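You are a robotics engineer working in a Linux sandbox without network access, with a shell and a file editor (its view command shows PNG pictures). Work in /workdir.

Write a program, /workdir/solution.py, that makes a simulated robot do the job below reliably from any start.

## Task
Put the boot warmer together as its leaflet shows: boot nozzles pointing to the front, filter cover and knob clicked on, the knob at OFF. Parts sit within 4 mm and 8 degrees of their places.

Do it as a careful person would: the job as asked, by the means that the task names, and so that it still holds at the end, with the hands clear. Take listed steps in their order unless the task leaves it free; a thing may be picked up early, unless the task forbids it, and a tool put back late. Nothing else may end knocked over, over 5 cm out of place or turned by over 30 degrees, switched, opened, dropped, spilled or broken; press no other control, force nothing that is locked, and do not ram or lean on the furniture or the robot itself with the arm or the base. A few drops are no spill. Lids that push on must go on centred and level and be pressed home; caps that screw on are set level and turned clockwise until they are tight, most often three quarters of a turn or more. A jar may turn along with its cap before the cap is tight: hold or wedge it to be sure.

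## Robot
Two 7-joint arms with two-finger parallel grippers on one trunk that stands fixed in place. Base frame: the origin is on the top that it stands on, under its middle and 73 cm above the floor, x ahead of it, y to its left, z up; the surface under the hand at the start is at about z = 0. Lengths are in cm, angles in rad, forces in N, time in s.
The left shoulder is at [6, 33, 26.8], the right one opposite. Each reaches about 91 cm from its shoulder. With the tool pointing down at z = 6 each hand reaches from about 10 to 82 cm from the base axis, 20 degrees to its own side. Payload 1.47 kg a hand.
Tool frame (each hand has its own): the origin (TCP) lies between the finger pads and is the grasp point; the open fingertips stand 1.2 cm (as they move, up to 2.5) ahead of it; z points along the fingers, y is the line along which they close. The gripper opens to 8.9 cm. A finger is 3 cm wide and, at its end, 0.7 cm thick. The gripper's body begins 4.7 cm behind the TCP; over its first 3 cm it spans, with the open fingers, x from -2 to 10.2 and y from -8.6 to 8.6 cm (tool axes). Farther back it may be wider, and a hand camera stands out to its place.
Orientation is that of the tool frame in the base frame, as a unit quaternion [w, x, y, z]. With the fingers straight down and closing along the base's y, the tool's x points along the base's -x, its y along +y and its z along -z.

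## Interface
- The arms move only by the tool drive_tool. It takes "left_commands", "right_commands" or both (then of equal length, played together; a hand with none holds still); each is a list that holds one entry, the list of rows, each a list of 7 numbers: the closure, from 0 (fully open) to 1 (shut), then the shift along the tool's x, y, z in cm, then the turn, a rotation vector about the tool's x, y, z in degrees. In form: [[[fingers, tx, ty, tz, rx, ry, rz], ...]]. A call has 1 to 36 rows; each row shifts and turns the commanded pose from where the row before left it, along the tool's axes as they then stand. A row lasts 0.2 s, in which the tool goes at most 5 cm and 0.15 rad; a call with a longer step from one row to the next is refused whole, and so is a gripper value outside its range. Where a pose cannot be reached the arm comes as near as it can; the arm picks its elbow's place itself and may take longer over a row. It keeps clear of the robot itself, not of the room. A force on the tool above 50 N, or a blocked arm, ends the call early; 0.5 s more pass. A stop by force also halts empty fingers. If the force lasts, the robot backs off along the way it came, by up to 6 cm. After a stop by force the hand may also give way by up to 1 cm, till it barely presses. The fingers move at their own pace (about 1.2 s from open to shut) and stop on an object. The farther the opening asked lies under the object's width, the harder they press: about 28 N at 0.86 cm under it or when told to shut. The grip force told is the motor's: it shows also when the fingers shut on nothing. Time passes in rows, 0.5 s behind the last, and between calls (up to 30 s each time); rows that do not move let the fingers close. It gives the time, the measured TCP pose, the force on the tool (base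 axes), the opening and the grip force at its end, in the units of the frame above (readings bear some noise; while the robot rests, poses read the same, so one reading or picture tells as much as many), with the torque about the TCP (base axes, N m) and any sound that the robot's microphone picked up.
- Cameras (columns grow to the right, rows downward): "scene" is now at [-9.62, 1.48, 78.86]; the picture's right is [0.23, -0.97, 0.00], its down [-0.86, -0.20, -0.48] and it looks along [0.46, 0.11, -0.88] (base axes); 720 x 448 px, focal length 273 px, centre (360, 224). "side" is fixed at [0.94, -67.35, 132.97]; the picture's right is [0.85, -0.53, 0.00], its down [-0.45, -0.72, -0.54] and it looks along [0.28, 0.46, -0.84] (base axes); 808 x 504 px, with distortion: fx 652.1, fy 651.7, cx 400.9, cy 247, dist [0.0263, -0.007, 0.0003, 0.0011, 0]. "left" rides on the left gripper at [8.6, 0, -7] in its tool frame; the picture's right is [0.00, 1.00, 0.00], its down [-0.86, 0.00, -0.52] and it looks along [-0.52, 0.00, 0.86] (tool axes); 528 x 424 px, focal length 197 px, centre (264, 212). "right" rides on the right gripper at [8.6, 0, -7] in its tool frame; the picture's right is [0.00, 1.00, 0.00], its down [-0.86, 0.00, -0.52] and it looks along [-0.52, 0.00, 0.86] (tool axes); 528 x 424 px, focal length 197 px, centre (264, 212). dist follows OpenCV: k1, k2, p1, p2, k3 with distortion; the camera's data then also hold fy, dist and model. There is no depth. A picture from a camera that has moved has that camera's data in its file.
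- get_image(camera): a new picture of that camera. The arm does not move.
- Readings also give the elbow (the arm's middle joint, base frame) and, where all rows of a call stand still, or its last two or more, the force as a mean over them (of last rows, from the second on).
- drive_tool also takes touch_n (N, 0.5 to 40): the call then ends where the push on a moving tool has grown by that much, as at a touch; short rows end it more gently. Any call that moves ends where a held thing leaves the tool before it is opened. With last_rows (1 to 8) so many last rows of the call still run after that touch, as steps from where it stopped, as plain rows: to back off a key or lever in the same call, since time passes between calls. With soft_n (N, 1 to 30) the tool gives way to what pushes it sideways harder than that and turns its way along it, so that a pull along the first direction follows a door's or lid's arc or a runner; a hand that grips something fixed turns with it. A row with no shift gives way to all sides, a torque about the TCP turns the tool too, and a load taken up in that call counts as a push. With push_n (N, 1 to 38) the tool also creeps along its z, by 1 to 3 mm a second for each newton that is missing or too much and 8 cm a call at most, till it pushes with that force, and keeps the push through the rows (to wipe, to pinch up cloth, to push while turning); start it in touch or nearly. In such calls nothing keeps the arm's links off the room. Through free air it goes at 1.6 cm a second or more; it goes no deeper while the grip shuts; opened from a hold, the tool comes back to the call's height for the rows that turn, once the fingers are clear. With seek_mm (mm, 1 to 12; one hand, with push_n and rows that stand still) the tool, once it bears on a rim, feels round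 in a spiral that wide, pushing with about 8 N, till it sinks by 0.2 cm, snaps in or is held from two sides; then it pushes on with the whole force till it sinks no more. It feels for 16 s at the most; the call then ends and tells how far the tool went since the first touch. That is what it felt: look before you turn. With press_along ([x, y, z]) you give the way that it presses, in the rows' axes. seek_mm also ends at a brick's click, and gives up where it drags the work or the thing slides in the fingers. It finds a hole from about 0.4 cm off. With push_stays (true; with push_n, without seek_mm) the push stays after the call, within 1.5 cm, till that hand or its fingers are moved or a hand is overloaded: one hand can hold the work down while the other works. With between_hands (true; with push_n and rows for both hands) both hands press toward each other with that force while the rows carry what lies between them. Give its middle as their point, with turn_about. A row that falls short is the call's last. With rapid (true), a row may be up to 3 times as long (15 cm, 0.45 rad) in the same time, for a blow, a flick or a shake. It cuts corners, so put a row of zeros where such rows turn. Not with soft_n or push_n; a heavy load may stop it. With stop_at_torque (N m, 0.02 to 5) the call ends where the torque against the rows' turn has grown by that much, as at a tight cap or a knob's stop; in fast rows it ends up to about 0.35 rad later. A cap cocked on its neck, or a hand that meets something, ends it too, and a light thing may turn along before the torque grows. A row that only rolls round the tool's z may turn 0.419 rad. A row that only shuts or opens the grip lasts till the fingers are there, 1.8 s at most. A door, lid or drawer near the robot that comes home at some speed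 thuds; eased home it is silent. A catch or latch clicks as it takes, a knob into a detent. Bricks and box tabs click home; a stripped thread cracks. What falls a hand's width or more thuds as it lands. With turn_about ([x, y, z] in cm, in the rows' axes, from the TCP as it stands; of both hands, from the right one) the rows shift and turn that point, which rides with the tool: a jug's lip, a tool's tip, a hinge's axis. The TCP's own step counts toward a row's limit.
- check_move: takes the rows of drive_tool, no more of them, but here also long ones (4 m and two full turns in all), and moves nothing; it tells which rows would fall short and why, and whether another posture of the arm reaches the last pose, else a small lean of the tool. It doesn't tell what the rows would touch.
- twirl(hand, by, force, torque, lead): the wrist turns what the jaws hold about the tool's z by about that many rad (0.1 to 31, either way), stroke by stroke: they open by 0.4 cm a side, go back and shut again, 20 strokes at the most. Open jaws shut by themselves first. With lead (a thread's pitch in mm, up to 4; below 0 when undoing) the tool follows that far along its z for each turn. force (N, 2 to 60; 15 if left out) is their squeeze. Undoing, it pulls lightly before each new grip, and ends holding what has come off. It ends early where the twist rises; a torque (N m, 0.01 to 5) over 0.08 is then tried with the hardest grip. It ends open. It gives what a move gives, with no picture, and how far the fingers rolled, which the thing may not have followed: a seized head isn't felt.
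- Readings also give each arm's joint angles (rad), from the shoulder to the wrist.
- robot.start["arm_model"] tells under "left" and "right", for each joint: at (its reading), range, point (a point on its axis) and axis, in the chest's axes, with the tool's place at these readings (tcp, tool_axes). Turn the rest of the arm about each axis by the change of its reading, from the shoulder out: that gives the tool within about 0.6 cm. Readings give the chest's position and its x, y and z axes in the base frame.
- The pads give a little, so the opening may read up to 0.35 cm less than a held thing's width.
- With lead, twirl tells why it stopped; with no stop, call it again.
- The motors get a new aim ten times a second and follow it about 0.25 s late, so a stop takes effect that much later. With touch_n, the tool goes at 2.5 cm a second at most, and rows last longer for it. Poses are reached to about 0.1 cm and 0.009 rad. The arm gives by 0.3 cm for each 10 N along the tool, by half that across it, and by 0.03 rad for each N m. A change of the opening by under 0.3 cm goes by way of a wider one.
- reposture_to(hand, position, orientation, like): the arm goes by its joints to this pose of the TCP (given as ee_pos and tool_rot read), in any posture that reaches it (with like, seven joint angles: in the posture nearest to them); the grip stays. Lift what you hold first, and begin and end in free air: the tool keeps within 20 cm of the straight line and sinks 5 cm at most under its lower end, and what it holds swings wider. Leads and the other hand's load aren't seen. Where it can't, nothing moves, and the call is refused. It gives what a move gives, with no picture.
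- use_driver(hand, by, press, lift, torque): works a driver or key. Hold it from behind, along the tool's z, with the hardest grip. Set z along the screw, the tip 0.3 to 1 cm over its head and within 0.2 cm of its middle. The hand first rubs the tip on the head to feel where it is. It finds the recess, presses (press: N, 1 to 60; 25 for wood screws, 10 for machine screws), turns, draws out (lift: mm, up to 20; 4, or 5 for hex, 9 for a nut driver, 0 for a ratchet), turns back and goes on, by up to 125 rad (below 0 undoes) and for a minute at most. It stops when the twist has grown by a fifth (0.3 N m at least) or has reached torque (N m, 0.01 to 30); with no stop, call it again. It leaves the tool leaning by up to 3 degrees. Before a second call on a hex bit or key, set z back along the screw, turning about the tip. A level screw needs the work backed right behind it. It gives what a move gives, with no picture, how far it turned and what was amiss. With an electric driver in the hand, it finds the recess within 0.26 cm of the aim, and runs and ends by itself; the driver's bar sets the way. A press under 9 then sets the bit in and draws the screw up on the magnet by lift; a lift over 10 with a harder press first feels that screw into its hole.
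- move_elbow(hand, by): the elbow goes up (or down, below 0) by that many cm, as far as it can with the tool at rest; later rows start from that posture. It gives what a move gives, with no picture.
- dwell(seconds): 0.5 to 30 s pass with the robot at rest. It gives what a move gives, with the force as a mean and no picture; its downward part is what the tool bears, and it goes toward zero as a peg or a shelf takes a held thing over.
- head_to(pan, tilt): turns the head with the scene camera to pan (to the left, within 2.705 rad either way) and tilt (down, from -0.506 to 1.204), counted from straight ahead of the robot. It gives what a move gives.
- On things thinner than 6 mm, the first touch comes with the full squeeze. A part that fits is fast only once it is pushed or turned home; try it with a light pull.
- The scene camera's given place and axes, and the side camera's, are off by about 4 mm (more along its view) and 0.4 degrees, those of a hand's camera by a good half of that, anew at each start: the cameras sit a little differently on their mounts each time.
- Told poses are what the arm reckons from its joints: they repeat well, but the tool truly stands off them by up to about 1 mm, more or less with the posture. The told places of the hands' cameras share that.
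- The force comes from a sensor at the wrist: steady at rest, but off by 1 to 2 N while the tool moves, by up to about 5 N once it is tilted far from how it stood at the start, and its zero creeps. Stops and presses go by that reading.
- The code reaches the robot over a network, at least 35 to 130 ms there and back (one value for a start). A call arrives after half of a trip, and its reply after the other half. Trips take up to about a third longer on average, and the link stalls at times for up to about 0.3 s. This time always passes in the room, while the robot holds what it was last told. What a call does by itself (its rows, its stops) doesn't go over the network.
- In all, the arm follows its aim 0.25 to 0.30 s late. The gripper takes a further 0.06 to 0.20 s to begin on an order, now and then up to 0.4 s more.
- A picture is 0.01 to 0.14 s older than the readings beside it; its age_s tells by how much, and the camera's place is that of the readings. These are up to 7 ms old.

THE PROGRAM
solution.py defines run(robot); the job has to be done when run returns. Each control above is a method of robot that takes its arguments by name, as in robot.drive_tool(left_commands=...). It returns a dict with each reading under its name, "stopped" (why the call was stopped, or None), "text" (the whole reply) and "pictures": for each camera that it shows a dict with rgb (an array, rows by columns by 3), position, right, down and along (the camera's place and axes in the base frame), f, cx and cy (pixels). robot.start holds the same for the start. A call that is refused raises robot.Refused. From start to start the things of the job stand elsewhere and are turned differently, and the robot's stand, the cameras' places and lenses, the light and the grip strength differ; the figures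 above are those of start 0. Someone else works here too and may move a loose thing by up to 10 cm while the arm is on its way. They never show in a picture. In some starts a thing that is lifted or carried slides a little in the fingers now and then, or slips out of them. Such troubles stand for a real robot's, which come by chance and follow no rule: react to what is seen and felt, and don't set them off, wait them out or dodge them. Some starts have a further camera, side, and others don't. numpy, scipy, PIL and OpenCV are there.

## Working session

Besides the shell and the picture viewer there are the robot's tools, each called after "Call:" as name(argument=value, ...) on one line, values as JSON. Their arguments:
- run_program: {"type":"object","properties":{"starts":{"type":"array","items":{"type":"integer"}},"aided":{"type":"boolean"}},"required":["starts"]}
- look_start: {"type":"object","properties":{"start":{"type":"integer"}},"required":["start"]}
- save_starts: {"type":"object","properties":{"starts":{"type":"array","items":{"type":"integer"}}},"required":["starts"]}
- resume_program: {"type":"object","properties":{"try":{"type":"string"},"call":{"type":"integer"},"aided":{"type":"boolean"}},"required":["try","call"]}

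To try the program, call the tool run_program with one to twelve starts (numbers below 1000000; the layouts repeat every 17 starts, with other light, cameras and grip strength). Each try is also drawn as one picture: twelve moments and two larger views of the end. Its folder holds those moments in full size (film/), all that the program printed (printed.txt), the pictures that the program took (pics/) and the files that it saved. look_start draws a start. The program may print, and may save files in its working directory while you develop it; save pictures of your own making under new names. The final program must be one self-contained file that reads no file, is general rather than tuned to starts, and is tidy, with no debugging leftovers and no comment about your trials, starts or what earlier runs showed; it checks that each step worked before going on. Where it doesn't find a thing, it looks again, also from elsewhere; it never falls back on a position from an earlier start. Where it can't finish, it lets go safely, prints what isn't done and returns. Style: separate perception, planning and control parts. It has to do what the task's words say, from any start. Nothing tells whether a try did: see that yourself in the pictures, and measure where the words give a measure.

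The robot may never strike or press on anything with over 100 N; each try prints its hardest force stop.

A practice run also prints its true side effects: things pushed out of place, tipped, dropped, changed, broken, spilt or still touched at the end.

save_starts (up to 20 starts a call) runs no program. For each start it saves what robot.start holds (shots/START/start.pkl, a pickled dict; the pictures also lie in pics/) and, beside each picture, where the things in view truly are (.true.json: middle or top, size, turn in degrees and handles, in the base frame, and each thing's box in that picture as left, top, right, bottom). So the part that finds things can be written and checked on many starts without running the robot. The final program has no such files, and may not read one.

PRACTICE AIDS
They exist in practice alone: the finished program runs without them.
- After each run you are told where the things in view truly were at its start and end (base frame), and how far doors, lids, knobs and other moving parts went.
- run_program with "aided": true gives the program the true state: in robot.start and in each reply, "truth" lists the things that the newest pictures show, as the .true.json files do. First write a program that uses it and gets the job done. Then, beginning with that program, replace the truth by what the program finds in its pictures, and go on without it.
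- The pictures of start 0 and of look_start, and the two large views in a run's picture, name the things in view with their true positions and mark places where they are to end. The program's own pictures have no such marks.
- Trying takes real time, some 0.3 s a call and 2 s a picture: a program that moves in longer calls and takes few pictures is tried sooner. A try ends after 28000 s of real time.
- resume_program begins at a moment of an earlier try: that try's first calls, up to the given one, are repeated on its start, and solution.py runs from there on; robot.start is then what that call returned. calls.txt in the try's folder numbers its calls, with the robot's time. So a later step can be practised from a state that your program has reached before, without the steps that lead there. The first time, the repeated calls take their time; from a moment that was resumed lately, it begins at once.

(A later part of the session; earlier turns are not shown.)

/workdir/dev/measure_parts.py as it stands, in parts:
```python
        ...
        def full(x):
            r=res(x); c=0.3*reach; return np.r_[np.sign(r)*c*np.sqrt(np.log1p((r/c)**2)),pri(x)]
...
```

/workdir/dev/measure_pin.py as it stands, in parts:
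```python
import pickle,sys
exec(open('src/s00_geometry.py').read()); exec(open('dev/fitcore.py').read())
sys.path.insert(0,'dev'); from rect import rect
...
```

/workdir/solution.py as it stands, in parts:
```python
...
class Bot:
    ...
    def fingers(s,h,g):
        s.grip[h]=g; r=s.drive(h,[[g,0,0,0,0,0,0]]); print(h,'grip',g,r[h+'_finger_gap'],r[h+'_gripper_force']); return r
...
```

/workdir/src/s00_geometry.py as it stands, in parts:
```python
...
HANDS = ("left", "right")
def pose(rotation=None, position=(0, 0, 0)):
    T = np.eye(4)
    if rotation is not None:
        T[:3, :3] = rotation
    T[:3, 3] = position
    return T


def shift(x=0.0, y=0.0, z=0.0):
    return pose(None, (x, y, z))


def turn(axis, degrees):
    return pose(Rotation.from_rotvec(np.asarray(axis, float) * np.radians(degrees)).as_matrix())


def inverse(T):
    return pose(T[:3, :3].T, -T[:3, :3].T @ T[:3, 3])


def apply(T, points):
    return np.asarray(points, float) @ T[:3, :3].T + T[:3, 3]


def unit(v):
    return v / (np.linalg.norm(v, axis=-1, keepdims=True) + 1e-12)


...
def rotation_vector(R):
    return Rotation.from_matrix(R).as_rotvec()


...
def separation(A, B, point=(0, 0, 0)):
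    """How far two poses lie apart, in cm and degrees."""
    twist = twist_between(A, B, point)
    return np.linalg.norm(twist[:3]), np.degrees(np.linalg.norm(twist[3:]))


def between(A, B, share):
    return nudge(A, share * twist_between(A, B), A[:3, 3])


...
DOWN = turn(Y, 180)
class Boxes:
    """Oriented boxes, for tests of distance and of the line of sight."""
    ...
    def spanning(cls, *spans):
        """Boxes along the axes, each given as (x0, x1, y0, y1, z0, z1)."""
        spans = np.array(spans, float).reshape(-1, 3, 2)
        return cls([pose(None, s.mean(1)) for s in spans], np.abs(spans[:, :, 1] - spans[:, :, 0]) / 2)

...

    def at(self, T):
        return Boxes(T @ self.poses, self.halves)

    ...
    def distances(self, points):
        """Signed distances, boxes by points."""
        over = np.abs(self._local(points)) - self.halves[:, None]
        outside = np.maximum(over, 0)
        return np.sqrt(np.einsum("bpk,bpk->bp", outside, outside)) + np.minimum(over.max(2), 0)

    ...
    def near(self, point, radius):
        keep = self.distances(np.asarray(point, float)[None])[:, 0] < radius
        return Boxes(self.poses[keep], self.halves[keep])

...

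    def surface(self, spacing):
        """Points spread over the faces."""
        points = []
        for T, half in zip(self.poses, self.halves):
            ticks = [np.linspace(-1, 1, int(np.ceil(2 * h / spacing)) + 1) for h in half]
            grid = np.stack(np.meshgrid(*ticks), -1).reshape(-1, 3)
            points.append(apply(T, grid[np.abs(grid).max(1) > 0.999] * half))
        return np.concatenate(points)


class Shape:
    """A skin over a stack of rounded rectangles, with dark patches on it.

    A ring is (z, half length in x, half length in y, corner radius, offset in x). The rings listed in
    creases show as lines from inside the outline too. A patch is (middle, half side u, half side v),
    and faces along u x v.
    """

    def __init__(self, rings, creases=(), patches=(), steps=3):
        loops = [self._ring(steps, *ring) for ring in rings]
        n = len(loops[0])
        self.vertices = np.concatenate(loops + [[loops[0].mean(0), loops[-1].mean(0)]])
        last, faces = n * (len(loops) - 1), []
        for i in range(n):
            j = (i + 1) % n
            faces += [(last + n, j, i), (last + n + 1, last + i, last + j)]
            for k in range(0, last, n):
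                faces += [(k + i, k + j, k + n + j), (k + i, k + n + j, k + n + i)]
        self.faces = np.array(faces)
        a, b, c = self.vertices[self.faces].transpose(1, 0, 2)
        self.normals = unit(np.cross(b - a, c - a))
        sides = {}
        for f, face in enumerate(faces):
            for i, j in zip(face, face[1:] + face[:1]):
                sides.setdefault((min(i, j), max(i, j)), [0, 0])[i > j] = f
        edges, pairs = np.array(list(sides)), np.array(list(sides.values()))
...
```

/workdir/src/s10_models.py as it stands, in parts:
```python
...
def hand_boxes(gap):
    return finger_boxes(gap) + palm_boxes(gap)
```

View /tmp/m.png

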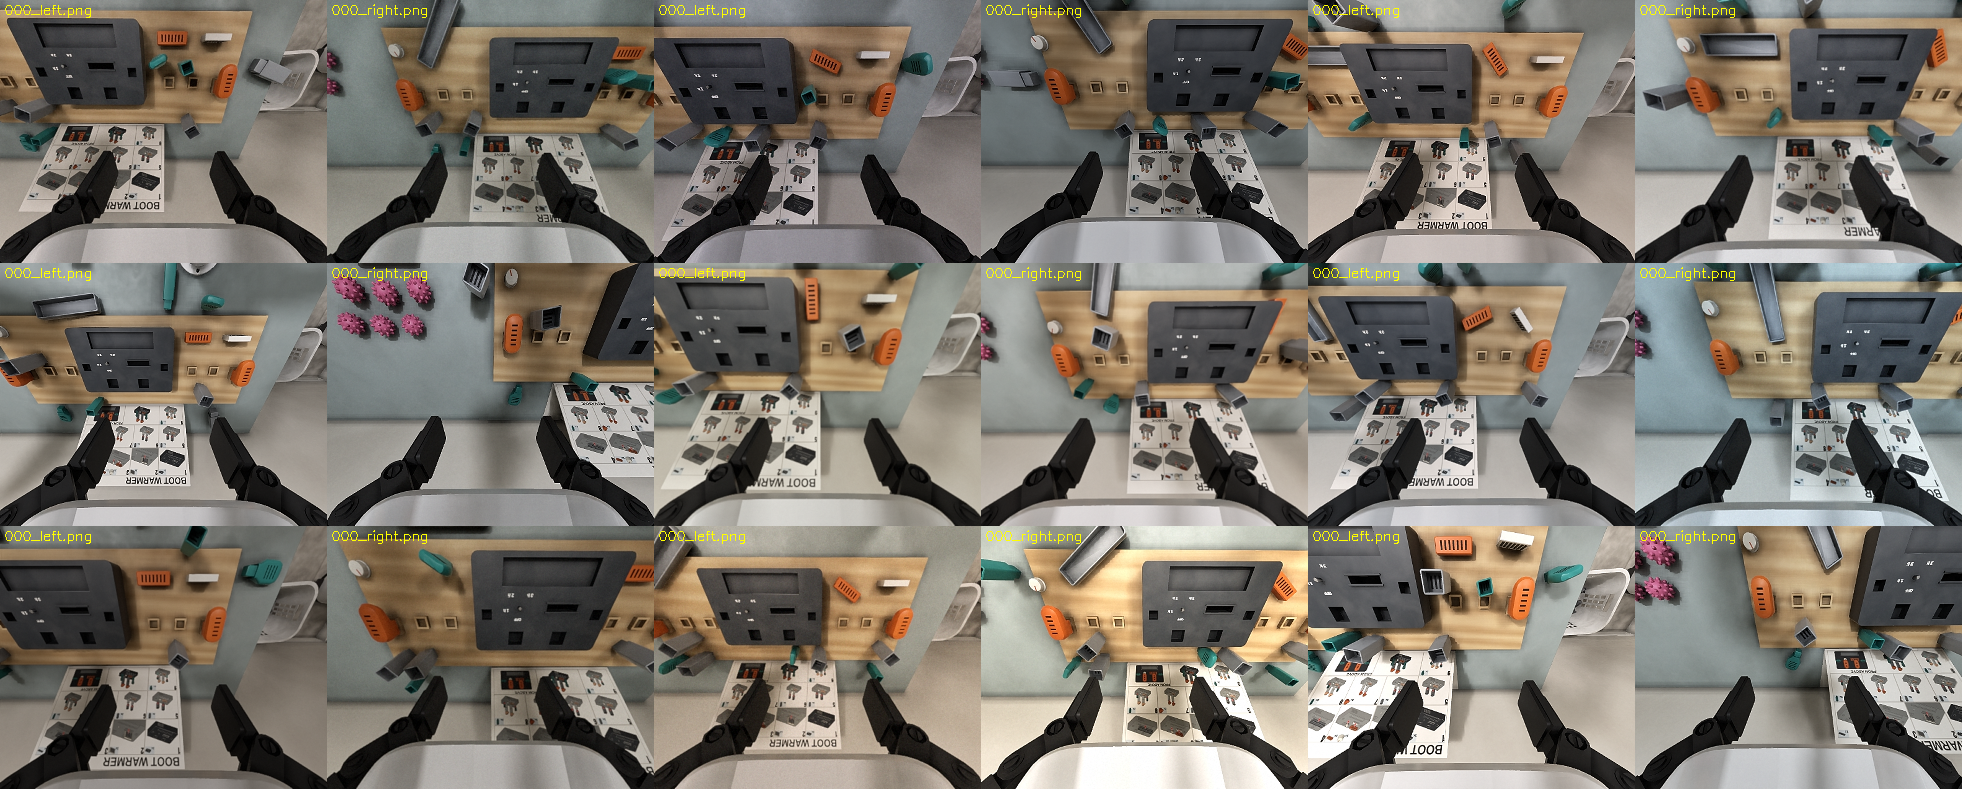

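View /tmp/m2.png

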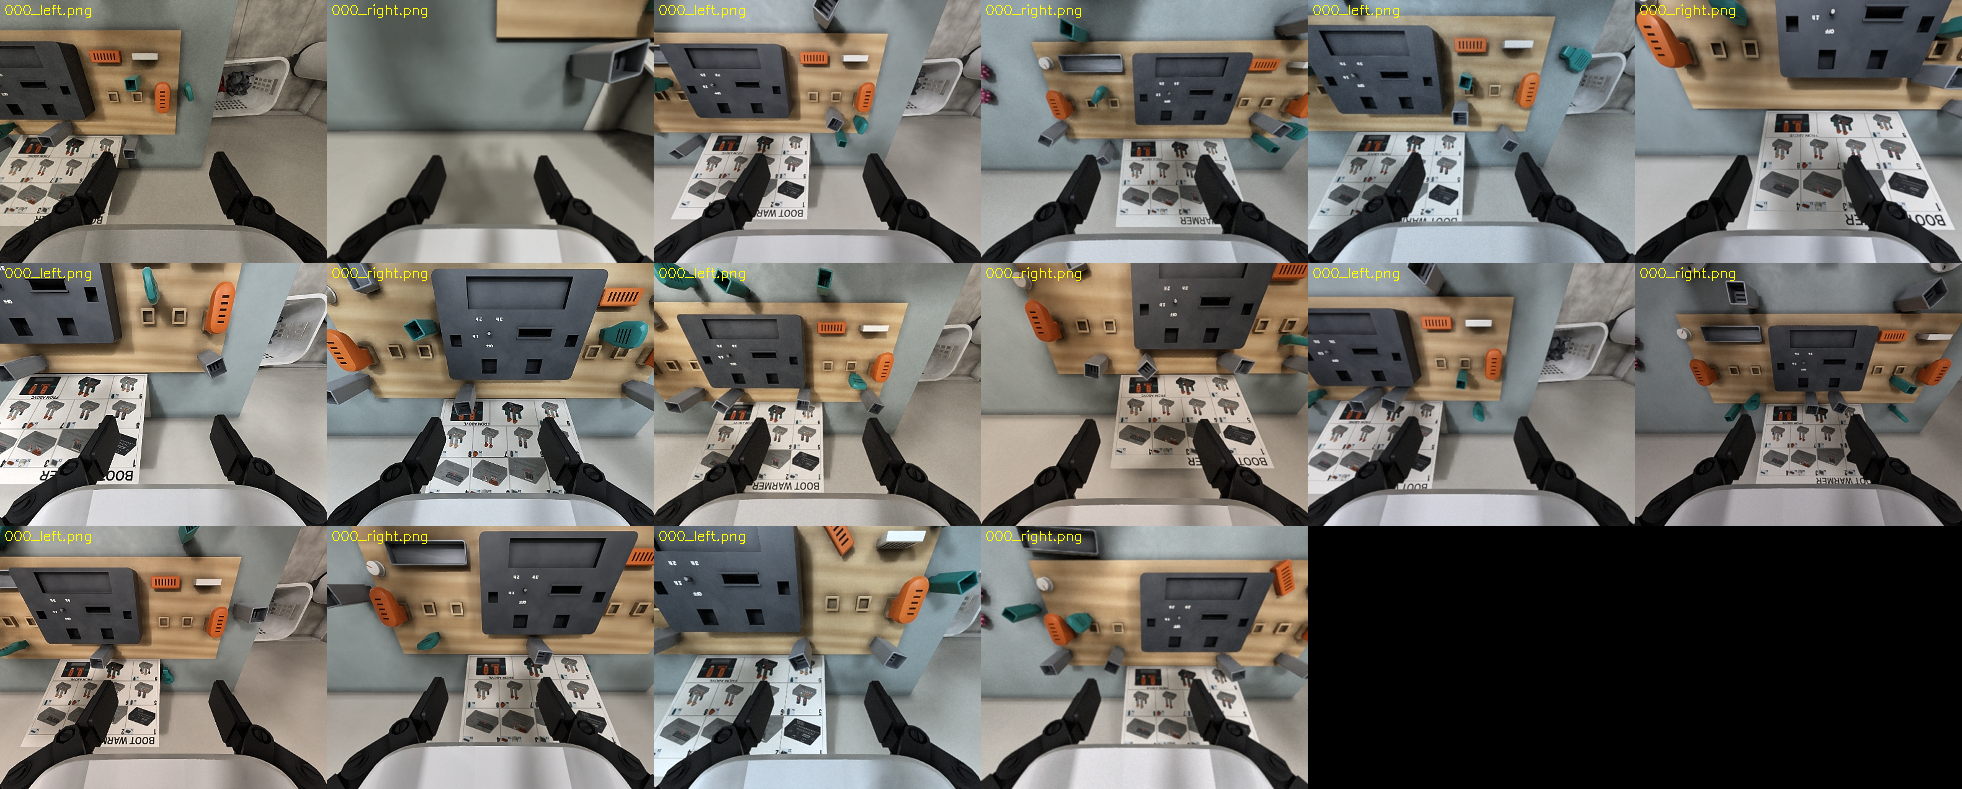

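```bash
cd /workdir; python - <<'E'
import pickle,numpy as np
np.set_printoptions(precision=2,suppress=True,linewidth=200)
for s in (0,9):
    d=pickle.load(open(f'shots/{s}/start.pkl','rb'))
    print([k for k in d])
    for h in ('left','right'):
        m=d['arm_model'][h]; print(h); 
        for k,v in m.items(): print(k,np.array(v) if k!='note' else v)
    print(d['chest position'],d.get('chest axes'))
    print({k:(v if k!='rgb' else v.shape) for k,v in d['pictures']['left'].items()})
    break
print(d['text'])
E
cat dev/chk_models.py; cat runs/004_start0/printed.txt | cut -c1-300 | grep -i -E "short|check|reach" | head
```

```text
['stopped', 'text', 'time', 'left_ee_pos', 'left_tool_rot', 'left_wrist_force', 'left_wrist_torque', 'left_finger_gap', 'left_gripper_force', 'left_joint angles', 'left_elbow', 'right_ee_pos', 'right_tool_rot', 'right_wrist_force', 'right_wrist_torque', 'right_finger_gap', 'right_gripper_force', 'right_joint angles', 'right_elbow', 'chest position', 'chest axes', 'head pan, tilt', 'pictures', 'arm_model']
left
at [ 1.4  -0.63 -0.75  1.98 -0.41  1.64 -2.43]
range [[-3.05  3.05]
 [-2.02  2.06]
 [-3.05  3.05]
 [-0.05  3.16]
 [-3.05  3.05]
 [-1.66  3.11]
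 [-3.05  3.05]]
point [[ 6.   33.    0.  ]
 [ 6.   33.    0.  ]
 [ 3.04 49.93 23.73]
 [ 7.11 47.5  25.97]
 [34.57 27.79 35.49]
 [34.57 27.79 35.49]
 [40.31 22.81 25.79]]
axis [[ 0.    0.   -1.  ]
 [ 0.98  0.17  0.  ]
 [ 0.1  -0.58 -0.81]
 [ 0.62  0.67 -0.4 ]
 [-0.75  0.65 -0.07]
 [ 0.66  0.76 -0.  ]
 [ 0.   -0.    1.  ]]
slides [False False False False False False False]
tcp [40.3  22.82 10.81]
tool_axes [[-1. -0.  0.]
 [-0.  1.  0.]
 [-0.  0. -1.]]
right
at [ 1.08 -0.39 -0.39  2.02 -0.15  1.48 -2.42]
range [[-3.05  3.05]
 [-2.02  2.06]
 [-3.05  3.05]
 [-0.05  3.16]
 [-3.05  3.05]
 [-1.66  3.11]
 [-3.05  3.05]]
point [[  6.   -33.     0.  ]
 [  6.   -33.     0.  ]
 [  0.78 -42.73  27.14]
 [  4.67 -39.72  28.97]
 [ 31.45 -17.48  33.61]
 [ 31.45 -17.48  33.61]
 [ 37.14 -12.44  23.92]]
axis [[ 0.    0.    1.  ]
 [-0.88  0.47  0.  ]
 [-0.18 -0.33  0.93]
 [-0.65  0.75  0.14]
 [ 0.75  0.66 -0.09]
 [-0.66  0.75 -0.  ]
 [ 0.   -0.   -1.  ]]
slides [False False False False False False False]
tcp [ 37.15 -12.44   8.94]
tool_axes [[-1.  0. -0.]
 [ 0.  1. -0.]
 [ 0. -0. -1.]]
[0.01, 0.01, 26.8] [[1.0, 0.0004, 0.0], [-0.0004, 1.0, 0.0], [0.0, 0.0, 1.0]]
{'position': array([31.75, 22.8 , 44.7 ]), 'right': array([-0.,  1.,  0.]), 'down': array([0.86, 0.  , 0.52]), 'along': array([ 0.52,  0.  , -0.86]), 'f': 197.1, 'cx': 264.0, 'cy': 212.0, 'age_s': 0.104, 'rgb': (424, 528, 3)}
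time: 0.0
left_ee_pos: [40.28, 22.83, 37.59]
left_tool_rot: [0.0, -0.001, 1.0, 0.0]
left_wrist_force: [0.0, 0.0, 0.0]
left_wrist_torque: [0.0, 0.0, 0.0]
left_finger_gap: 8.89
left_gripper_force: 0.0
left_joint angles: [1.398, -0.627, -0.756, 1.979, -0.415, 1.642, -2.426]
left_elbow: [7.1, 47.52, 52.79]
right_ee_pos: [37.14, -12.43, 35.73]
right_tool_rot: [0.0, 0.0, 1.0, 0.0]
right_wrist_force: [0.0, 0.0, 0.0]
right_wrist_torque: [0.0, 0.0, 0.0]
right_finger_gap: 8.89
right_gripper_force: 0.1
right_joint angles: [1.079, -0.386, -0.393, 2.019, -0.145, 1.484, -2.416]
right_elbow: [4.7, -39.7, 55.8]
chest position: [0.01, 0.01, 26.8]
chest axes: [[1.0, 0.0004, 0.0], [-0.0004, 1.0, 0.0], [0.0, 0.0, 1.0]]
head pan, tilt: [0.229, 1.075]
import pickle,sys,json
for f in('s00_geometry','s10_models'): exec(open(f'src/{f}.py').read())
exec(open('dev/fitcore.py').read()); exec(open('dev/kin.py').read().replace('Rot.','Rotation.'))
np.set_printoptions(precision=2,suppress=True,linewidth=160)
for k,_ in STOCK: print(k.name,[(R[2,:3].round(2).tolist()) for R in k.rests],len(k.skin))
def wire(im,v,B,sc,col):
    C=B.corners()
    for c in C:
        uv,z=v.project(c)
        if z.min()<1: continue
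        for i in range(8):
            for b in(1,2,4):
                if not i&b: cv2.line(im,tuple(int(x) for x in (uv[i]+.5)*sc),tuple(int(x) for x in (uv[i|b]+.5)*sc),col,1,cv2.LINE_AA)
ims=[]
for s,cam,box,sc in[(8,'side',(0,0,808,504),1.05),(12,'side',(0,0,808,504),1.05),(15,'scene',(0,0,720,448),1.15),(15,'side',(50,0,600,400),1.4)]:
    st=pickle.load(open(f'shots/{s}/start.pkl','rb')); v=View(st['pictures'][cam]); im=cv2.resize(v.rgb[:,:,::-1],None,fx=sc,fy=sc)
    by={8:-3,12:-18,15:-8}[s]
    wire(im,v,COLUMNS+MAST+CRADLES.at(shift(37.9,by))+LEAFLET_BOXES.at(shift(55.05,by))+Boxes.spanning((-7,75.2,by+55,-150,-0.01,0)),sc,(0,255,0))
    for h in HANDS:
        q=st[h+'_tool_rot']; wire(im,v,hand_boxes(8.89).at(pose(Rotation.from_quat([*q[1:],q[0]]).as_matrix(),st[h+'_ee_pos'])),sc,(0,0,255))
        K=Kin(st['arm_model'][h],np.array(st['chest position'])); P=K.fk(st[h+'_joint angles'])[2]; uv,z=v.project(P)
        for u,zz in zip(uv,z):
            if zz>5: cv2.circle(im,tuple(int(x*sc) for x in u),int(5*v.f/zz*sc),(255,0,0),1)
    ims.append(im[int(box[1]*sc):int(box[3]*sc),int(box[0]*sc):int(box[2]*sc)])
for f,r in(('bt_0',180),('bt_2',90),('gt_1',135)):
    v=View(pickle.load(open(f'runs/005_start0/{f}.pkl','rb'))['pic']); im=np.clip(cv2.resize(v.rgb[:,:,::-1],None,fx=1.6,fy=1.6)*1.8,0,255).astype(np.uint8); wire(im,v,hand_boxes(4.2 if 'bt' in f else 3).at(shift(38,8,34)@turn(X,-90)@turn(Z,r)@DOWN),1.6,(0,0,255)); ims.append(im[:260,200:650])
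montage(ims,'pics/a.png')
```

```bash
cd /workdir; python - <<'E'
import re
p='src/s00_geometry.py'; s=open(p).read()
old=s[s.index("    def surface(self, spacing):"):s.index("class Shape:")]
new='''    def surface(self, spacing):
        """Points spread over the faces."""
        points = []
        for T, half in zip(self.poses, self.halves):
            ticks = [np.linspace(-1, 1, int(np.ceil(2 * h / spacing)) + 1) for h in half]
            grid = np.stack(np.meshgrid(*ticks), -1).reshape(-1, 3)
            points.append(apply(T, grid[np.abs(grid).max(1) > 0.999] * half))
        return np.concatenate(points)

    def gaps(self, frames, others, limit):
        """How far these boxes, carried to each frame, stay from each of the others, up to a limit."""
        gaps = np.full((len(frames), len(others)), float(limit))
        if not len(self) or not gaps.size:
            return gaps
        poses = frames[:, None] @ self.poses
        rough = others.distances(poses[..., :3, 3].reshape(-1, 3)).reshape(len(others), len(frames), len(self))
        k, n, m = np.nonzero(rough - np.linalg.norm(self.halves, axis=1) < limit)
        A, B = poses[n, m], others.poses[k]
        R = A[:, :3, :3].transpose(0, 2, 1) @ B[:, :3, :3]
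        offset = (B[:, None, :3, 3] - A[:, None, :3, 3]) @ A[:, :3, :3]
        theirs = R.transpose(0, 2, 1)
        across = np.cross(np.eye(3)[None, :, None], theirs[:, None]).reshape(-1, 9, 3) + 1e-6 * X
        axes = np.concatenate([np.broadcast_to(np.eye(3), R.shape), theirs, unit(across)], 1)
        apart = (np.abs((axes * offset).sum(2)) - (np.abs(axes) * self.halves[m, None]).sum(2)
                 - (np.abs(axes @ R) * others.halves[k, None]).sum(2))
        np.minimum.at(gaps, (n, k), apart.max(1))
        return gaps

    def clearance(self, frames, others, limit=4.0):
        """How far these boxes, carried to each frame, stay from the nearest of the others."""
        chunks = np.array_split(frames, len(frames) // 100 + 1)
        return np.concatenate([self.gaps(chunk, others, limit).min(1, initial=limit) for chunk in chunks])


'''
s=s.replace(old,new)
s=s.replace('''    def at(self, T):
        return Boxes(T @ self.poses''','''    def __getitem__(self, which):
        return Boxes(self.poses[which], self.halves[which])

    def at(self, T):
        return Boxes(T @ self.poses''')
s=s.replace('''        keep = self.distances(np.asarray(point, float)[None])[:, 0] < radius
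        return Boxes(self.poses[keep], self.halves[keep])''','''        return self[self.distances(np.asarray(point, float)[None])[:, 0] < radius]''')
open(p,'w').write(s)
E
cat > src/s15_arm.py <<'E'


class Arm:
    """The kinematics of one arm, worked out for many postures at a time."""

    LEVER = 30.0  # cm that weigh as much as one radian

    def __init__(self, model, chest):
        self.zero = np.array(model["at"], float)
        self.low, self.high = np.array(model["range"], float).T
        self.points = apply(chest, model["point"])
        self.axes = unit(np.array(model["axis"]) @ chest[:3, :3].T)
        self.tool = chest @ pose(Rotation.from_matrix(np.array(model["tool_axes"]).T).as_matrix(), model["tcp"])
        self.shoulder = self.points[1]
        _, shoulder, crook, elbow, wrist, _, flange = self.points
        back = self.axes[4] * np.sign(self.axes[4] @ (elbow - wrist))
        balls = [(0, shoulder, 10.5), (1, (shoulder + crook) / 2, 8.0), (2, crook, 7.0), (2, elbow, 9.0),
                 (3, wrist + 27 * back, 7.0), (3, wrist + 18 * back, 6.5), (4, wrist + 9 * back, 7.5), (4, wrist, 7.5),
                 (5, flange - 9 * self.tool[:3, 2], 5.5), (5, flange - 3 * self.tool[:3, 2], 4.8)]
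        self.ball_links, self.ball_centres, self.ball_radii = (np.array(column) for column in zip(*balls))

    def _motions(self, q):
        """How each link has moved from the model's posture."""
        R = Rotation.from_rotvec(((q - self.zero)[..., None] * self.axes).reshape(-1, 3)).as_matrix()
        M = np.tile(np.eye(4), (len(q), 7, 1, 1))
        M[..., :3, :3] = R.reshape(-1, 7, 3, 3)
        M[..., :3, 3] = self.points - np.einsum("njab,jb->nja", M[..., :3, :3], self.points)
        for j in range(1, 7):
            M[:, j] = M[:, j - 1] @ M[:, j]
        return M

    def tools(self, q):
        return self._motions(np.atleast_2d(q))[:, 6] @ self.tool

    def balls(self, q):
        """The centres of the balls that wrap the links."""
        M = self._motions(np.atleast_2d(q))[:, self.ball_links]
        return np.einsum("njab,jb->nja", M[..., :3, :3], self.ball_centres) + M[..., :3, 3]

    def boxes(self, q):
        return Boxes([shift(*c) for c in self.balls(q)[0]], np.repeat(0.85 * self.ball_radii[:, None], 3, 1))

    def _jacobians(self, q):
        M = self._motions(q)
        tools = M[:, 6] @ self.tool
        axes = np.einsum("njab,jb->nja", M[..., :3, :3], self.axes)
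        levers = tools[:, None, :3, 3] - np.einsum("njab,jb->nja", M[..., :3, :3], self.points) - M[..., :3, 3]
        return tools, np.concatenate([np.cross(axes, levers) / self.LEVER, axes], 2).transpose(0, 2, 1)

    def follow(self, targets, seeds):
        """The postures next to the seeds that reach the targets, and which of them do. The third joint rests."""
        q = np.array(np.broadcast_to(seeds, (len(targets), 7)))
        miss = np.ones(len(q))
        for _ in range(40):
            busy = np.nonzero(miss > 3e-4)[0]
            if not len(busy):
                break
            tools, J = self._jacobians(q[busy])
            J[:, :, 2] = 0
            error = np.c_[(targets[busy, :3, 3] - tools[:, :3, 3]) / self.LEVER,
                          rotation_vector(targets[busy, :3, :3] @ tools[:, :3, :3].transpose(0, 2, 1))]
            miss[busy] = np.linalg.norm(error, axis=1)
            JT = J.transpose(0, 2, 1)
            step = (JT @ np.linalg.solve(J @ JT + 1e-3 * np.eye(6), error[..., None]))[..., 0]
            q[busy] += step * np.minimum(1, 0.6 / (np.abs(step).max(1, keepdims=True) + 1e-9))
        return q, (miss < 2e-3) & self._within(q)

    def _within(self, q):
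        return ((q > self.low + 0.08) & (q < self.high - 0.08)).all(1)

    def solve(self, targets):
        """The easiest elbow-up posture for each target, and its strain: infinite where there is none."""
        best, least = np.zeros((len(targets), 7)), np.full(len(targets), np.inf)
        wrists = targets[:, :3, 3] - 25 * targets[:, :3, 2] - self.shoulder
        for roll in (0.0, 1.3, -1.3):
            todo = np.nonzero(least > 0.6)[0]
            if not len(todo):
                break
            seeds = np.tile([0, 0, 0, 1.3, roll, 1.3, 0], (len(todo), 1))
            seeds[:, 0] = self.axes[0, 2] * np.arctan2(wrists[todo, 1], wrists[todo, 0])
            turned = self.tools(seeds)[:, :3, :3].transpose(0, 2, 1) @ targets[todo, :3, :3]
            seeds[:, 6] = (self.axes[6] @ self.tool[:3, 2]
                           * np.arctan2(turned[:, 1, 0] - turned[:, 0, 1], turned[:, 0, 0] + turned[:, 1, 1]))
            q, _ = self.follow(targets[todo], seeds)
            q[:, 4::2] = (q[:, 4::2] + np.pi) % (2 * np.pi) - np.pi
            q, reached = self.follow(targets[todo], np.clip(q, self.low, self.high))
            strain = np.where(reached, self.strain(q), np.inf)
            better = strain < least[todo]
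            best[todo[better]], least[todo[better]] = q[better], strain[better]
        return best, least

    def strain(self, q):
        """Grows near the joints' stops, near singular postures and with a twisted forearm."""
        room = np.minimum(q - self.low, self.high - q)
        agility = np.linalg.svd(self._jacobians(q)[1], compute_uv=False)[:, -1]
        return ((np.maximum(1 - room / 0.5, 0) ** 2).sum(1) * 2 + np.maximum(1 - agility / 0.25, 0) ** 2 * 4
                + 0.12 * q[:, 4] ** 2 + 0.02 * q[:, 6] ** 2)
E
cat > dev/load.py <<'E'
import pickle,sys,json,glob,time,os
_SRC=sorted(glob.glob('/workdir/src/s*.py'))
for _f in _SRC: exec(compile(open(_f).read(),_f,'exec'))
np.set_printoptions(precision=2,suppress=True,linewidth=200)
def start(s): return pickle.load(open(f'/workdir/shots/{s}/start.pkl','rb'))
E
cat > /tmp/t.py <<'E'
exec(open('/workdir/dev/load.py').read())
d=start(0); chest=pose(np.array(d['chest axes']).T,d['chest position'])
for h in HANDS:
    A=Arm(d['arm_model'][h],chest)
    print(A.tools(np.array(d[h+'_joint angles']))[0][:3,3],d[h+'_ee_pos'])
    for z in (4,38):
        xs=np.arange(10,76,8); ys=np.arange(-70,71,10)
        T=np.array([shift(x,y,z)@turn(Z,180)@DOWN for x in xs for y in ys])
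        t=time.time(); q,s=A.solve(T); print(h,z,time.time()-t); print(ys); print(s.reshape(len(xs),-1))
    if h=='left': break
B=hand_boxes(4); F=np.array([shift(30,y,5)@DOWN for y in np.linspace(-30,30,300)])
t=time.time(); c=B.clearance(F,COLUMNS+MAST+BASE_BOXES.at(shift(34,2,1.2))+CRADLES); print(time.time()-t,c[::15])
E
python /tmp/t.py
```

```text
[40.32 22.85 37.57] [40.28, 22.83, 37.59]
left 4 0.12830018997192383
[-70 -60 -50 -40 -30 -20 -10   0  10  20  30  40  50  60  70]
[[ inf  inf  inf  inf 0.05 0.04 0.04 0.1  1.43  inf  inf  inf  inf 0.69 0.04]
 [ inf  inf  inf  inf 0.04 0.04 0.03 0.03 0.89  inf  inf  inf  inf 0.38 0.03]
 [ inf  inf  inf  inf 0.03 0.03 0.03 0.02 0.27 1.28  inf  inf 0.83 0.06 0.02]
 [ inf  inf  inf  inf 0.15 0.02 0.02 0.02 0.01 0.22 0.52 0.43 0.09 0.01 0.02]
 [ inf  inf  inf  inf  inf 0.02 0.02 0.01 0.01 0.   0.   0.   0.   0.01 0.01]
 [ inf  inf  inf  inf  inf 0.13 0.01 0.01 0.   0.   0.   0.   0.   0.01 0.01]
 [ inf  inf  inf  inf  inf  inf 0.02 0.01 0.   0.   0.   0.   0.   0.   0.01]
 [ inf  inf  inf  inf  inf  inf  inf 0.07 0.   0.   0.   0.   0.   0.   0.55]
 [ inf  inf  inf  inf  inf  inf  inf  inf 1.55 0.17 0.03 0.06 0.39  inf  inf]]
left 38 0.14769387245178223
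[-70 -60 -50 -40 -30 -20 -10   0  10  20  30  40  50  60  70]
[[ inf  inf  inf  inf  inf 0.04 0.04 0.04 0.04 0.03 0.01 0.02 0.04 0.04 0.04]
 [ inf  inf  inf  inf  inf 0.04 0.03 0.03 0.02 0.01 0.   0.01 0.02 0.03 0.03]
 [ inf  inf  inf  inf  inf 0.07 0.03 0.02 0.01 0.01 0.   0.   0.01 0.02 0.02]
 [ inf  inf  inf  inf  inf 0.85 0.02 0.02 0.01 0.   0.   0.   0.01 0.01 0.02]
 [ inf  inf  inf  inf  inf  inf 0.03 0.01 0.01 0.   0.   0.   0.   0.01 0.01]
 [ inf  inf  inf  inf  inf  inf 2.84 0.01 0.   0.   0.   0.   0.   0.01 0.13]
 [ inf  inf  inf  inf  inf  inf  inf 3.12 0.06 0.   0.   0.   0.   0.33  inf]
 [ inf  inf  inf  inf  inf  inf  inf  inf  inf 2.42 0.9  1.13  inf  inf  inf]
 [ inf  inf  inf  inf  inf  inf  inf  inf  inf  inf  inf  inf  inf  inf  inf]]
0.014567375183105469 [ 4.    4.    4.    2.07 -0.59 -1.99 -4.31 -4.89 -4.89 -4.89 -4.89 -4.89 -4.89 -4.89 -4.89 -4.89 -2.09 -0.59  1.48  4.  ]
```

```bash
cd /workdir; cat > src/s30_planning.py <<'E'


# ======================================================================================
# Planning: routes through the room, viewpoints, and how to take each part to its place
# ======================================================================================

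CRUISE = 14.5  # between places, the hand and its load stay above the tallest loose part
ROOM = 2.5  # and this far from everything


class Mover:
    """An arm in its surroundings, with the fingers at one opening and perhaps a load between them."""

    def __init__(self, arm, obstacles, gap, load=None):
        self.arm, self.obstacles = arm, obstacles
        self.hand = hand_boxes(gap) + (load or Boxes())
        self.outline = self.hand.corners().reshape(-1, 3)

    def link_room(self, q):
        """How far the links stay from the obstacles, the arm's own column aside."""
        balls = self.arm.balls(q)[:, 1:]
        others = self.obstacles[np.linalg.norm(self.obstacles.poses[:, :2, 3] - self.arm.shoulder[:2], axis=1) > 1]
        return (others.distance(balls.reshape(-1, 3)).reshape(len(q), -1) - self.arm.ball_radii[1:]).min(1)

    def room(self, q):
        tools = self.arm.tools(q)
        shoulder = self.arm.boxes(q[0])[:1]
        return np.minimum(self.hand.clearance(tools, self.obstacles + shoulder), self.link_room(q) + 1.0)

    def lowest(self, T):
        return apply(T, self.outline)[:, 2].min()

    def _raised(self, q, level):
        """The posture straight above q in which nothing hangs lower than the level, or None."""
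        T = self.arm.tools(q)[0]
        above, reached = self.arm.follow((shift(z=max(level - self.lowest(T), 0)) @ T)[None], q)
        return above[0] if reached[0] else None

    def _is_free(self, q):
        room = self.room(q)
        way = np.r_[0, np.cumsum(np.linalg.norm(np.diff(self.arm.tools(q)[:, :3, 3], axis=0), axis=1))]
        need = np.minimum(room[0] + 0.12 * np.maximum(way - 8, 0), room[-1] + 0.12 * np.maximum(way[-1] - way - 8, 0))
        return (room > np.minimum(need - 0.25, ROOM)).all()

    def _bends(self, a, b):
        """Postures to pass through on the way from a to b: none, on the straight line, or nearer the robot."""
        yield []
        middle = (a + b) / 2
        T, ends = self.arm.tools(middle)[0], self.arm.tools([a, b])[:, :3, 3].mean(0)
        hub = np.array([self.arm.shoulder[0] + 30, 0.8 * self.arm.shoulder[1], ends[2] + 4])
        for point in (ends, (ends + hub) / 2, hub):
            q, reached = self.arm.follow(pose(T[:3, :3], point)[None], middle)
            if reached[0]:
                yield [q[0]]

    def route(self, start, goal):
        """Stretches of postures that lead from one posture to another, or None."""
        tools = self.arm.tools([start, goal])
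        close = np.linalg.norm(tools[0, :2, 3] - tools[1, :2, 3]) < 3 and np.abs(goal - start).max() < 0.6
        for level in ([-np.inf] if close else []) + [CRUISE + rise for rise in (0, 5, 10, 15, 20, 27, 35)]:
            a, b = (self._raised(q, level) for q in (start, goal))
            a, b = start if a is None else a, goal if b is None else b
            for bend in self._bends(a, b):
                keys = [start, a, *bend, b, goal]
                stretches = [np.linspace(p, q, int(np.abs(q - p).max() / 0.05) + 2)
                             for p, q in zip(keys, keys[1:]) if np.abs(q - p).max() > 1e-3]
                if not stretches or self._is_free(np.concatenate(stretches)):
                    return stretches
        return None


def viewpoint(target, distance, azimuth, elevation, lead=8.0):
    """The tool pose whose camera stands at this bearing from the target, on the hand's far side from it.

    The target then shows lead degrees off the tool's axis, toward the fingers.
    """
    bearing = turn(Z, azimuth) @ turn(Y, 90 - elevation)
    T = bearing @ turn(Y, -lead) @ turn(X, 180)
    T[:3, 3] = target + distance * bearing[:3, 2] - T[:3, :3] @ CAMERA_MOUNT[:3, 3]
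    return T
E
cat > src/s40_control.py <<'E'


# ======================================================================================
# Control: rows for the robot, and what it reads back
# ======================================================================================

class Setback(Exception):
    """A step that didn't go as planned."""


def rows_along(path, closure, stride):
    """Rows that follow a path of tool poses, setting off and ending gently."""
    steps = np.array([separation(A, B) for A, B in zip(path, path[1:])])
    effort = np.r_[0, np.cumsum(np.maximum(steps[:, 0] / stride, steps[:, 1] / 7.5) + 1e-9)]
    count = int(np.ceil(effort[-1]))
    shares = np.ones(count) if count < 2 else np.r_[0.5, np.ones(count - 1), 0.5]
    places = np.interp(np.cumsum(shares) / shares.sum() * effort[-1], effort, np.arange(len(path)))
    rows, here = [], path[0]
    for place in places:
        k = min(int(place), len(path) - 2)
        there = between(path[k], path[k + 1], place - k)
        step = inverse(here) @ there
        rows.append([closure, *step[:3, 3].tolist(), *np.degrees(rotation_vector(step[:3, :3])).tolist()])
        here = there
    return rows


class Hand:
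    """One arm of the robot, with its gripper and its camera."""

    def __init__(self, robot, name):
        self.robot, self.name = robot, name
        start = robot.start
        self.arm = Arm(start["arm_model"][name], pose(np.array(start["chest axes"]).T, start["chest position"]))
        self._read(start)
        self.closure = float(np.clip(1 - self.gap / OPEN_GAP, 0, 1))

    def _read(self, reply):
        w, x, y, z = reply[f"{self.name}_tool_rot"]
        self.pose = pose(Rotation.from_quat([x, y, z, w]).as_matrix(), reply[f"{self.name}_ee_pos"])
        self.joints = np.array(reply[f"{self.name}_joint angles"], float)
        self.gap = reply[f"{self.name}_finger_gap"]
        self.force = np.array(reply[f"{self.name}_wrist_force"], float)
        self.reply = reply
        return reply["stopped"]

    def _drive(self, rows, **options):
        """Plays the rows. Gives the reason why they were stopped, or None."""
        for first in range(0, len(rows), 36):
            commands = {f"{self.name}_commands": [rows[first:first + 36]]}
            stopped = self._read(self.robot.drive_tool(**commands, **options))
            if stopped:
                return stopped
        return None

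    def _still(self, count=1):
        return [[self.closure, 0, 0, 0, 0, 0, 0]] * count

    def slide(self, *targets, stride=3.0, **options):
        """Goes in straight lines through the targets."""
        corners = [self.pose, *targets]
        rows = [row for A, B in zip(corners, corners[1:]) for row in rows_along([A, B], self.closure, stride)]
        return self._drive(rows, **options)

    def travel(self, stretches, target):
        """Follows a route and ends at the target, in the route's last posture."""
        rows, here = [], self.pose
        for k, postures in enumerate(stretches):
            path = [here, *self.arm.tools(postures[1:])]
            path[-1] = here = target if k == len(stretches) - 1 else path[-1]
            rows += rows_along(path, self.closure, 4.0)
        stopped = self._drive(rows)
        if not stopped and stretches and self._posture_error(stretches[-1][-1]) > 6:
            stopped = self._reposture(target, stretches[-1][-1])
        if not stopped and self._is_off(target, 0.3):
            stopped = self.slide(target)
        if stopped or self._is_off(target, 0.6):
            raise Setback(f"the {self.name} hand didn't get through: {stopped or 'out of reach'}")

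    def _is_off(self, target, tolerance):
        distance, angle = separation(self.pose, target)
        return distance > tolerance or angle > 3 * tolerance

    def _posture_error(self, q):
        actual, planned = self.arm.balls([self.joints, q])
        return np.linalg.norm(actual - planned, axis=1).max()

    def _reposture(self, target, q):
        x, y, z, w = Rotation.from_matrix(target[:3, :3]).as_quat().tolist()
        try:
            return self._read(self.robot.reposture_to(hand=self.name, position=target[:3, 3].tolist(),
                                                      orientation=[w, x, y, z], like=q.tolist()))
        except self.robot.Refused:
            return None

    def open_to(self, gap):
        self.closure = float(np.clip(1 - gap / OPEN_GAP, 0, 1))
        self._drive(self._still())

    def picture(self):
        return self.robot.get_image(camera=self.name)["pictures"][self.name]
E
cat > dev/survey_main.py <<'E'

import pickle
def run(robot):
    hands={h:Hand(robot,h) for h in HANDS}
    truth={}
    for t in robot.start['truth']: truth[(t['name'],tuple(t['centre']))]=t
    by=[t['centre'][1] for t in truth.values() if t['name'] in('boot warmer board','boot warmer base')][0]
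    room=COLUMNS+MAST+Boxes.spanning((5,80,-100,100,-5,13),(75,90,-100,100,0,100))+LEAFLET_BOXES.at(shift(55,by))
    shots=[]
    def go(h,T):
        H=hands[h]; O=hands['left' if h=='right' else 'right']
        M=Mover(H.arm,room+O.arm.boxes(O.joints)+hand_boxes(O.gap).at(O.pose),H.gap)
        q,s=H.arm.solve(T[None])
        if not np.isfinite(s[0]): print('no ik',h,T[:3,3]); return False
        r=M.route(H.joints,q[0])
        if r is None: print('no route',h,T[:3,3]); return False
        t0=H.reply['time']
        try: H.travel(r,T)
        except Setback as e: print('SETBACK',e,H.reply['text']); return False
        print(h,T[:3,3].round(1),'err',np.round(separation(H.pose,T),2),'posture',round(H._posture_error(q[0]),1),'dq',(H.joints-q[0]).round(2),'n',len(r),'dt',round(H.reply['time']-t0,1))
        return True
    def shot(h,tag):
        r=robot.get_image(camera=h)
        for t in r.get('truth',[]): truth[(t['name'],tuple(t['centre']))]=t
        shots.append(dict(hand=h,tag=tag,pic=r['pictures'][h],state={k:(v.pose,v.joints,v.gap) for k,v in hands.items()}))
    def park(h):
        s=1 if h=='left' else -1
        go(h,shift(14,s*60,40)@turn(Z,180+s*70)@DOWN)
    park('right')
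    for h,s in(('left',1),('right',-1)):
        for y in (54,32,10):
            if go(h,viewpoint(np.array([25,s*y,0]),44,0,76,lead=11)): shot(h,'near')
        for az in ((-100,-30,60,130) if s==1 else (100,30,-60,-130)):
            if go(h,viewpoint(np.array([34.4,by,8.2]),27,az,70,lead=12)): shot(h,'base')
        for y in (10,30,50):
            if go(h,viewpoint(np.array([50,by+s*y,0]),43,0,77,lead=10)): shot(h,'far')
        park(h)
    pickle.dump(dict(shots=shots,truth=list(truth.values()),arm_model=robot.start['arm_model']),open('survey.pkl','wb'))
E
cat src/s00*.py src/s10*.py src/s15*.py src/s30*.py src/s40*.py dev/survey_main.py > solution.py
cat > /tmp/t.py <<'E'
exec(open('/workdir/dev/load.py').read())
for az,el in((0,76),(90,60)):
    T=viewpoint(np.array([25,10,0]),44,az,el,lead=11); print(T); C=T@CAMERA_MOUNT; p=apply(inverse(C),[25,10,0]); print(C[:3,3],p[:2]/p[2]*197+[264,212])
E
python /tmp/t.py
```

```text
[[ 1.    0.   -0.05 26.69]
 [ 0.   -1.   -0.   10.  ]
 [-0.05  0.   -1.   36.15]
 [ 0.    0.    0.    1.  ]]
[35.64 10.   42.69] [264.   139.66]
[[ 0.    1.    0.   25.  ]
 [ 0.95 -0.   -0.33 21.59]
 [-0.33  0.   -0.95 34.29]
 [ 0.    0.    0.    1.  ]]
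[25.   32.   38.11] [264.   139.66]
```

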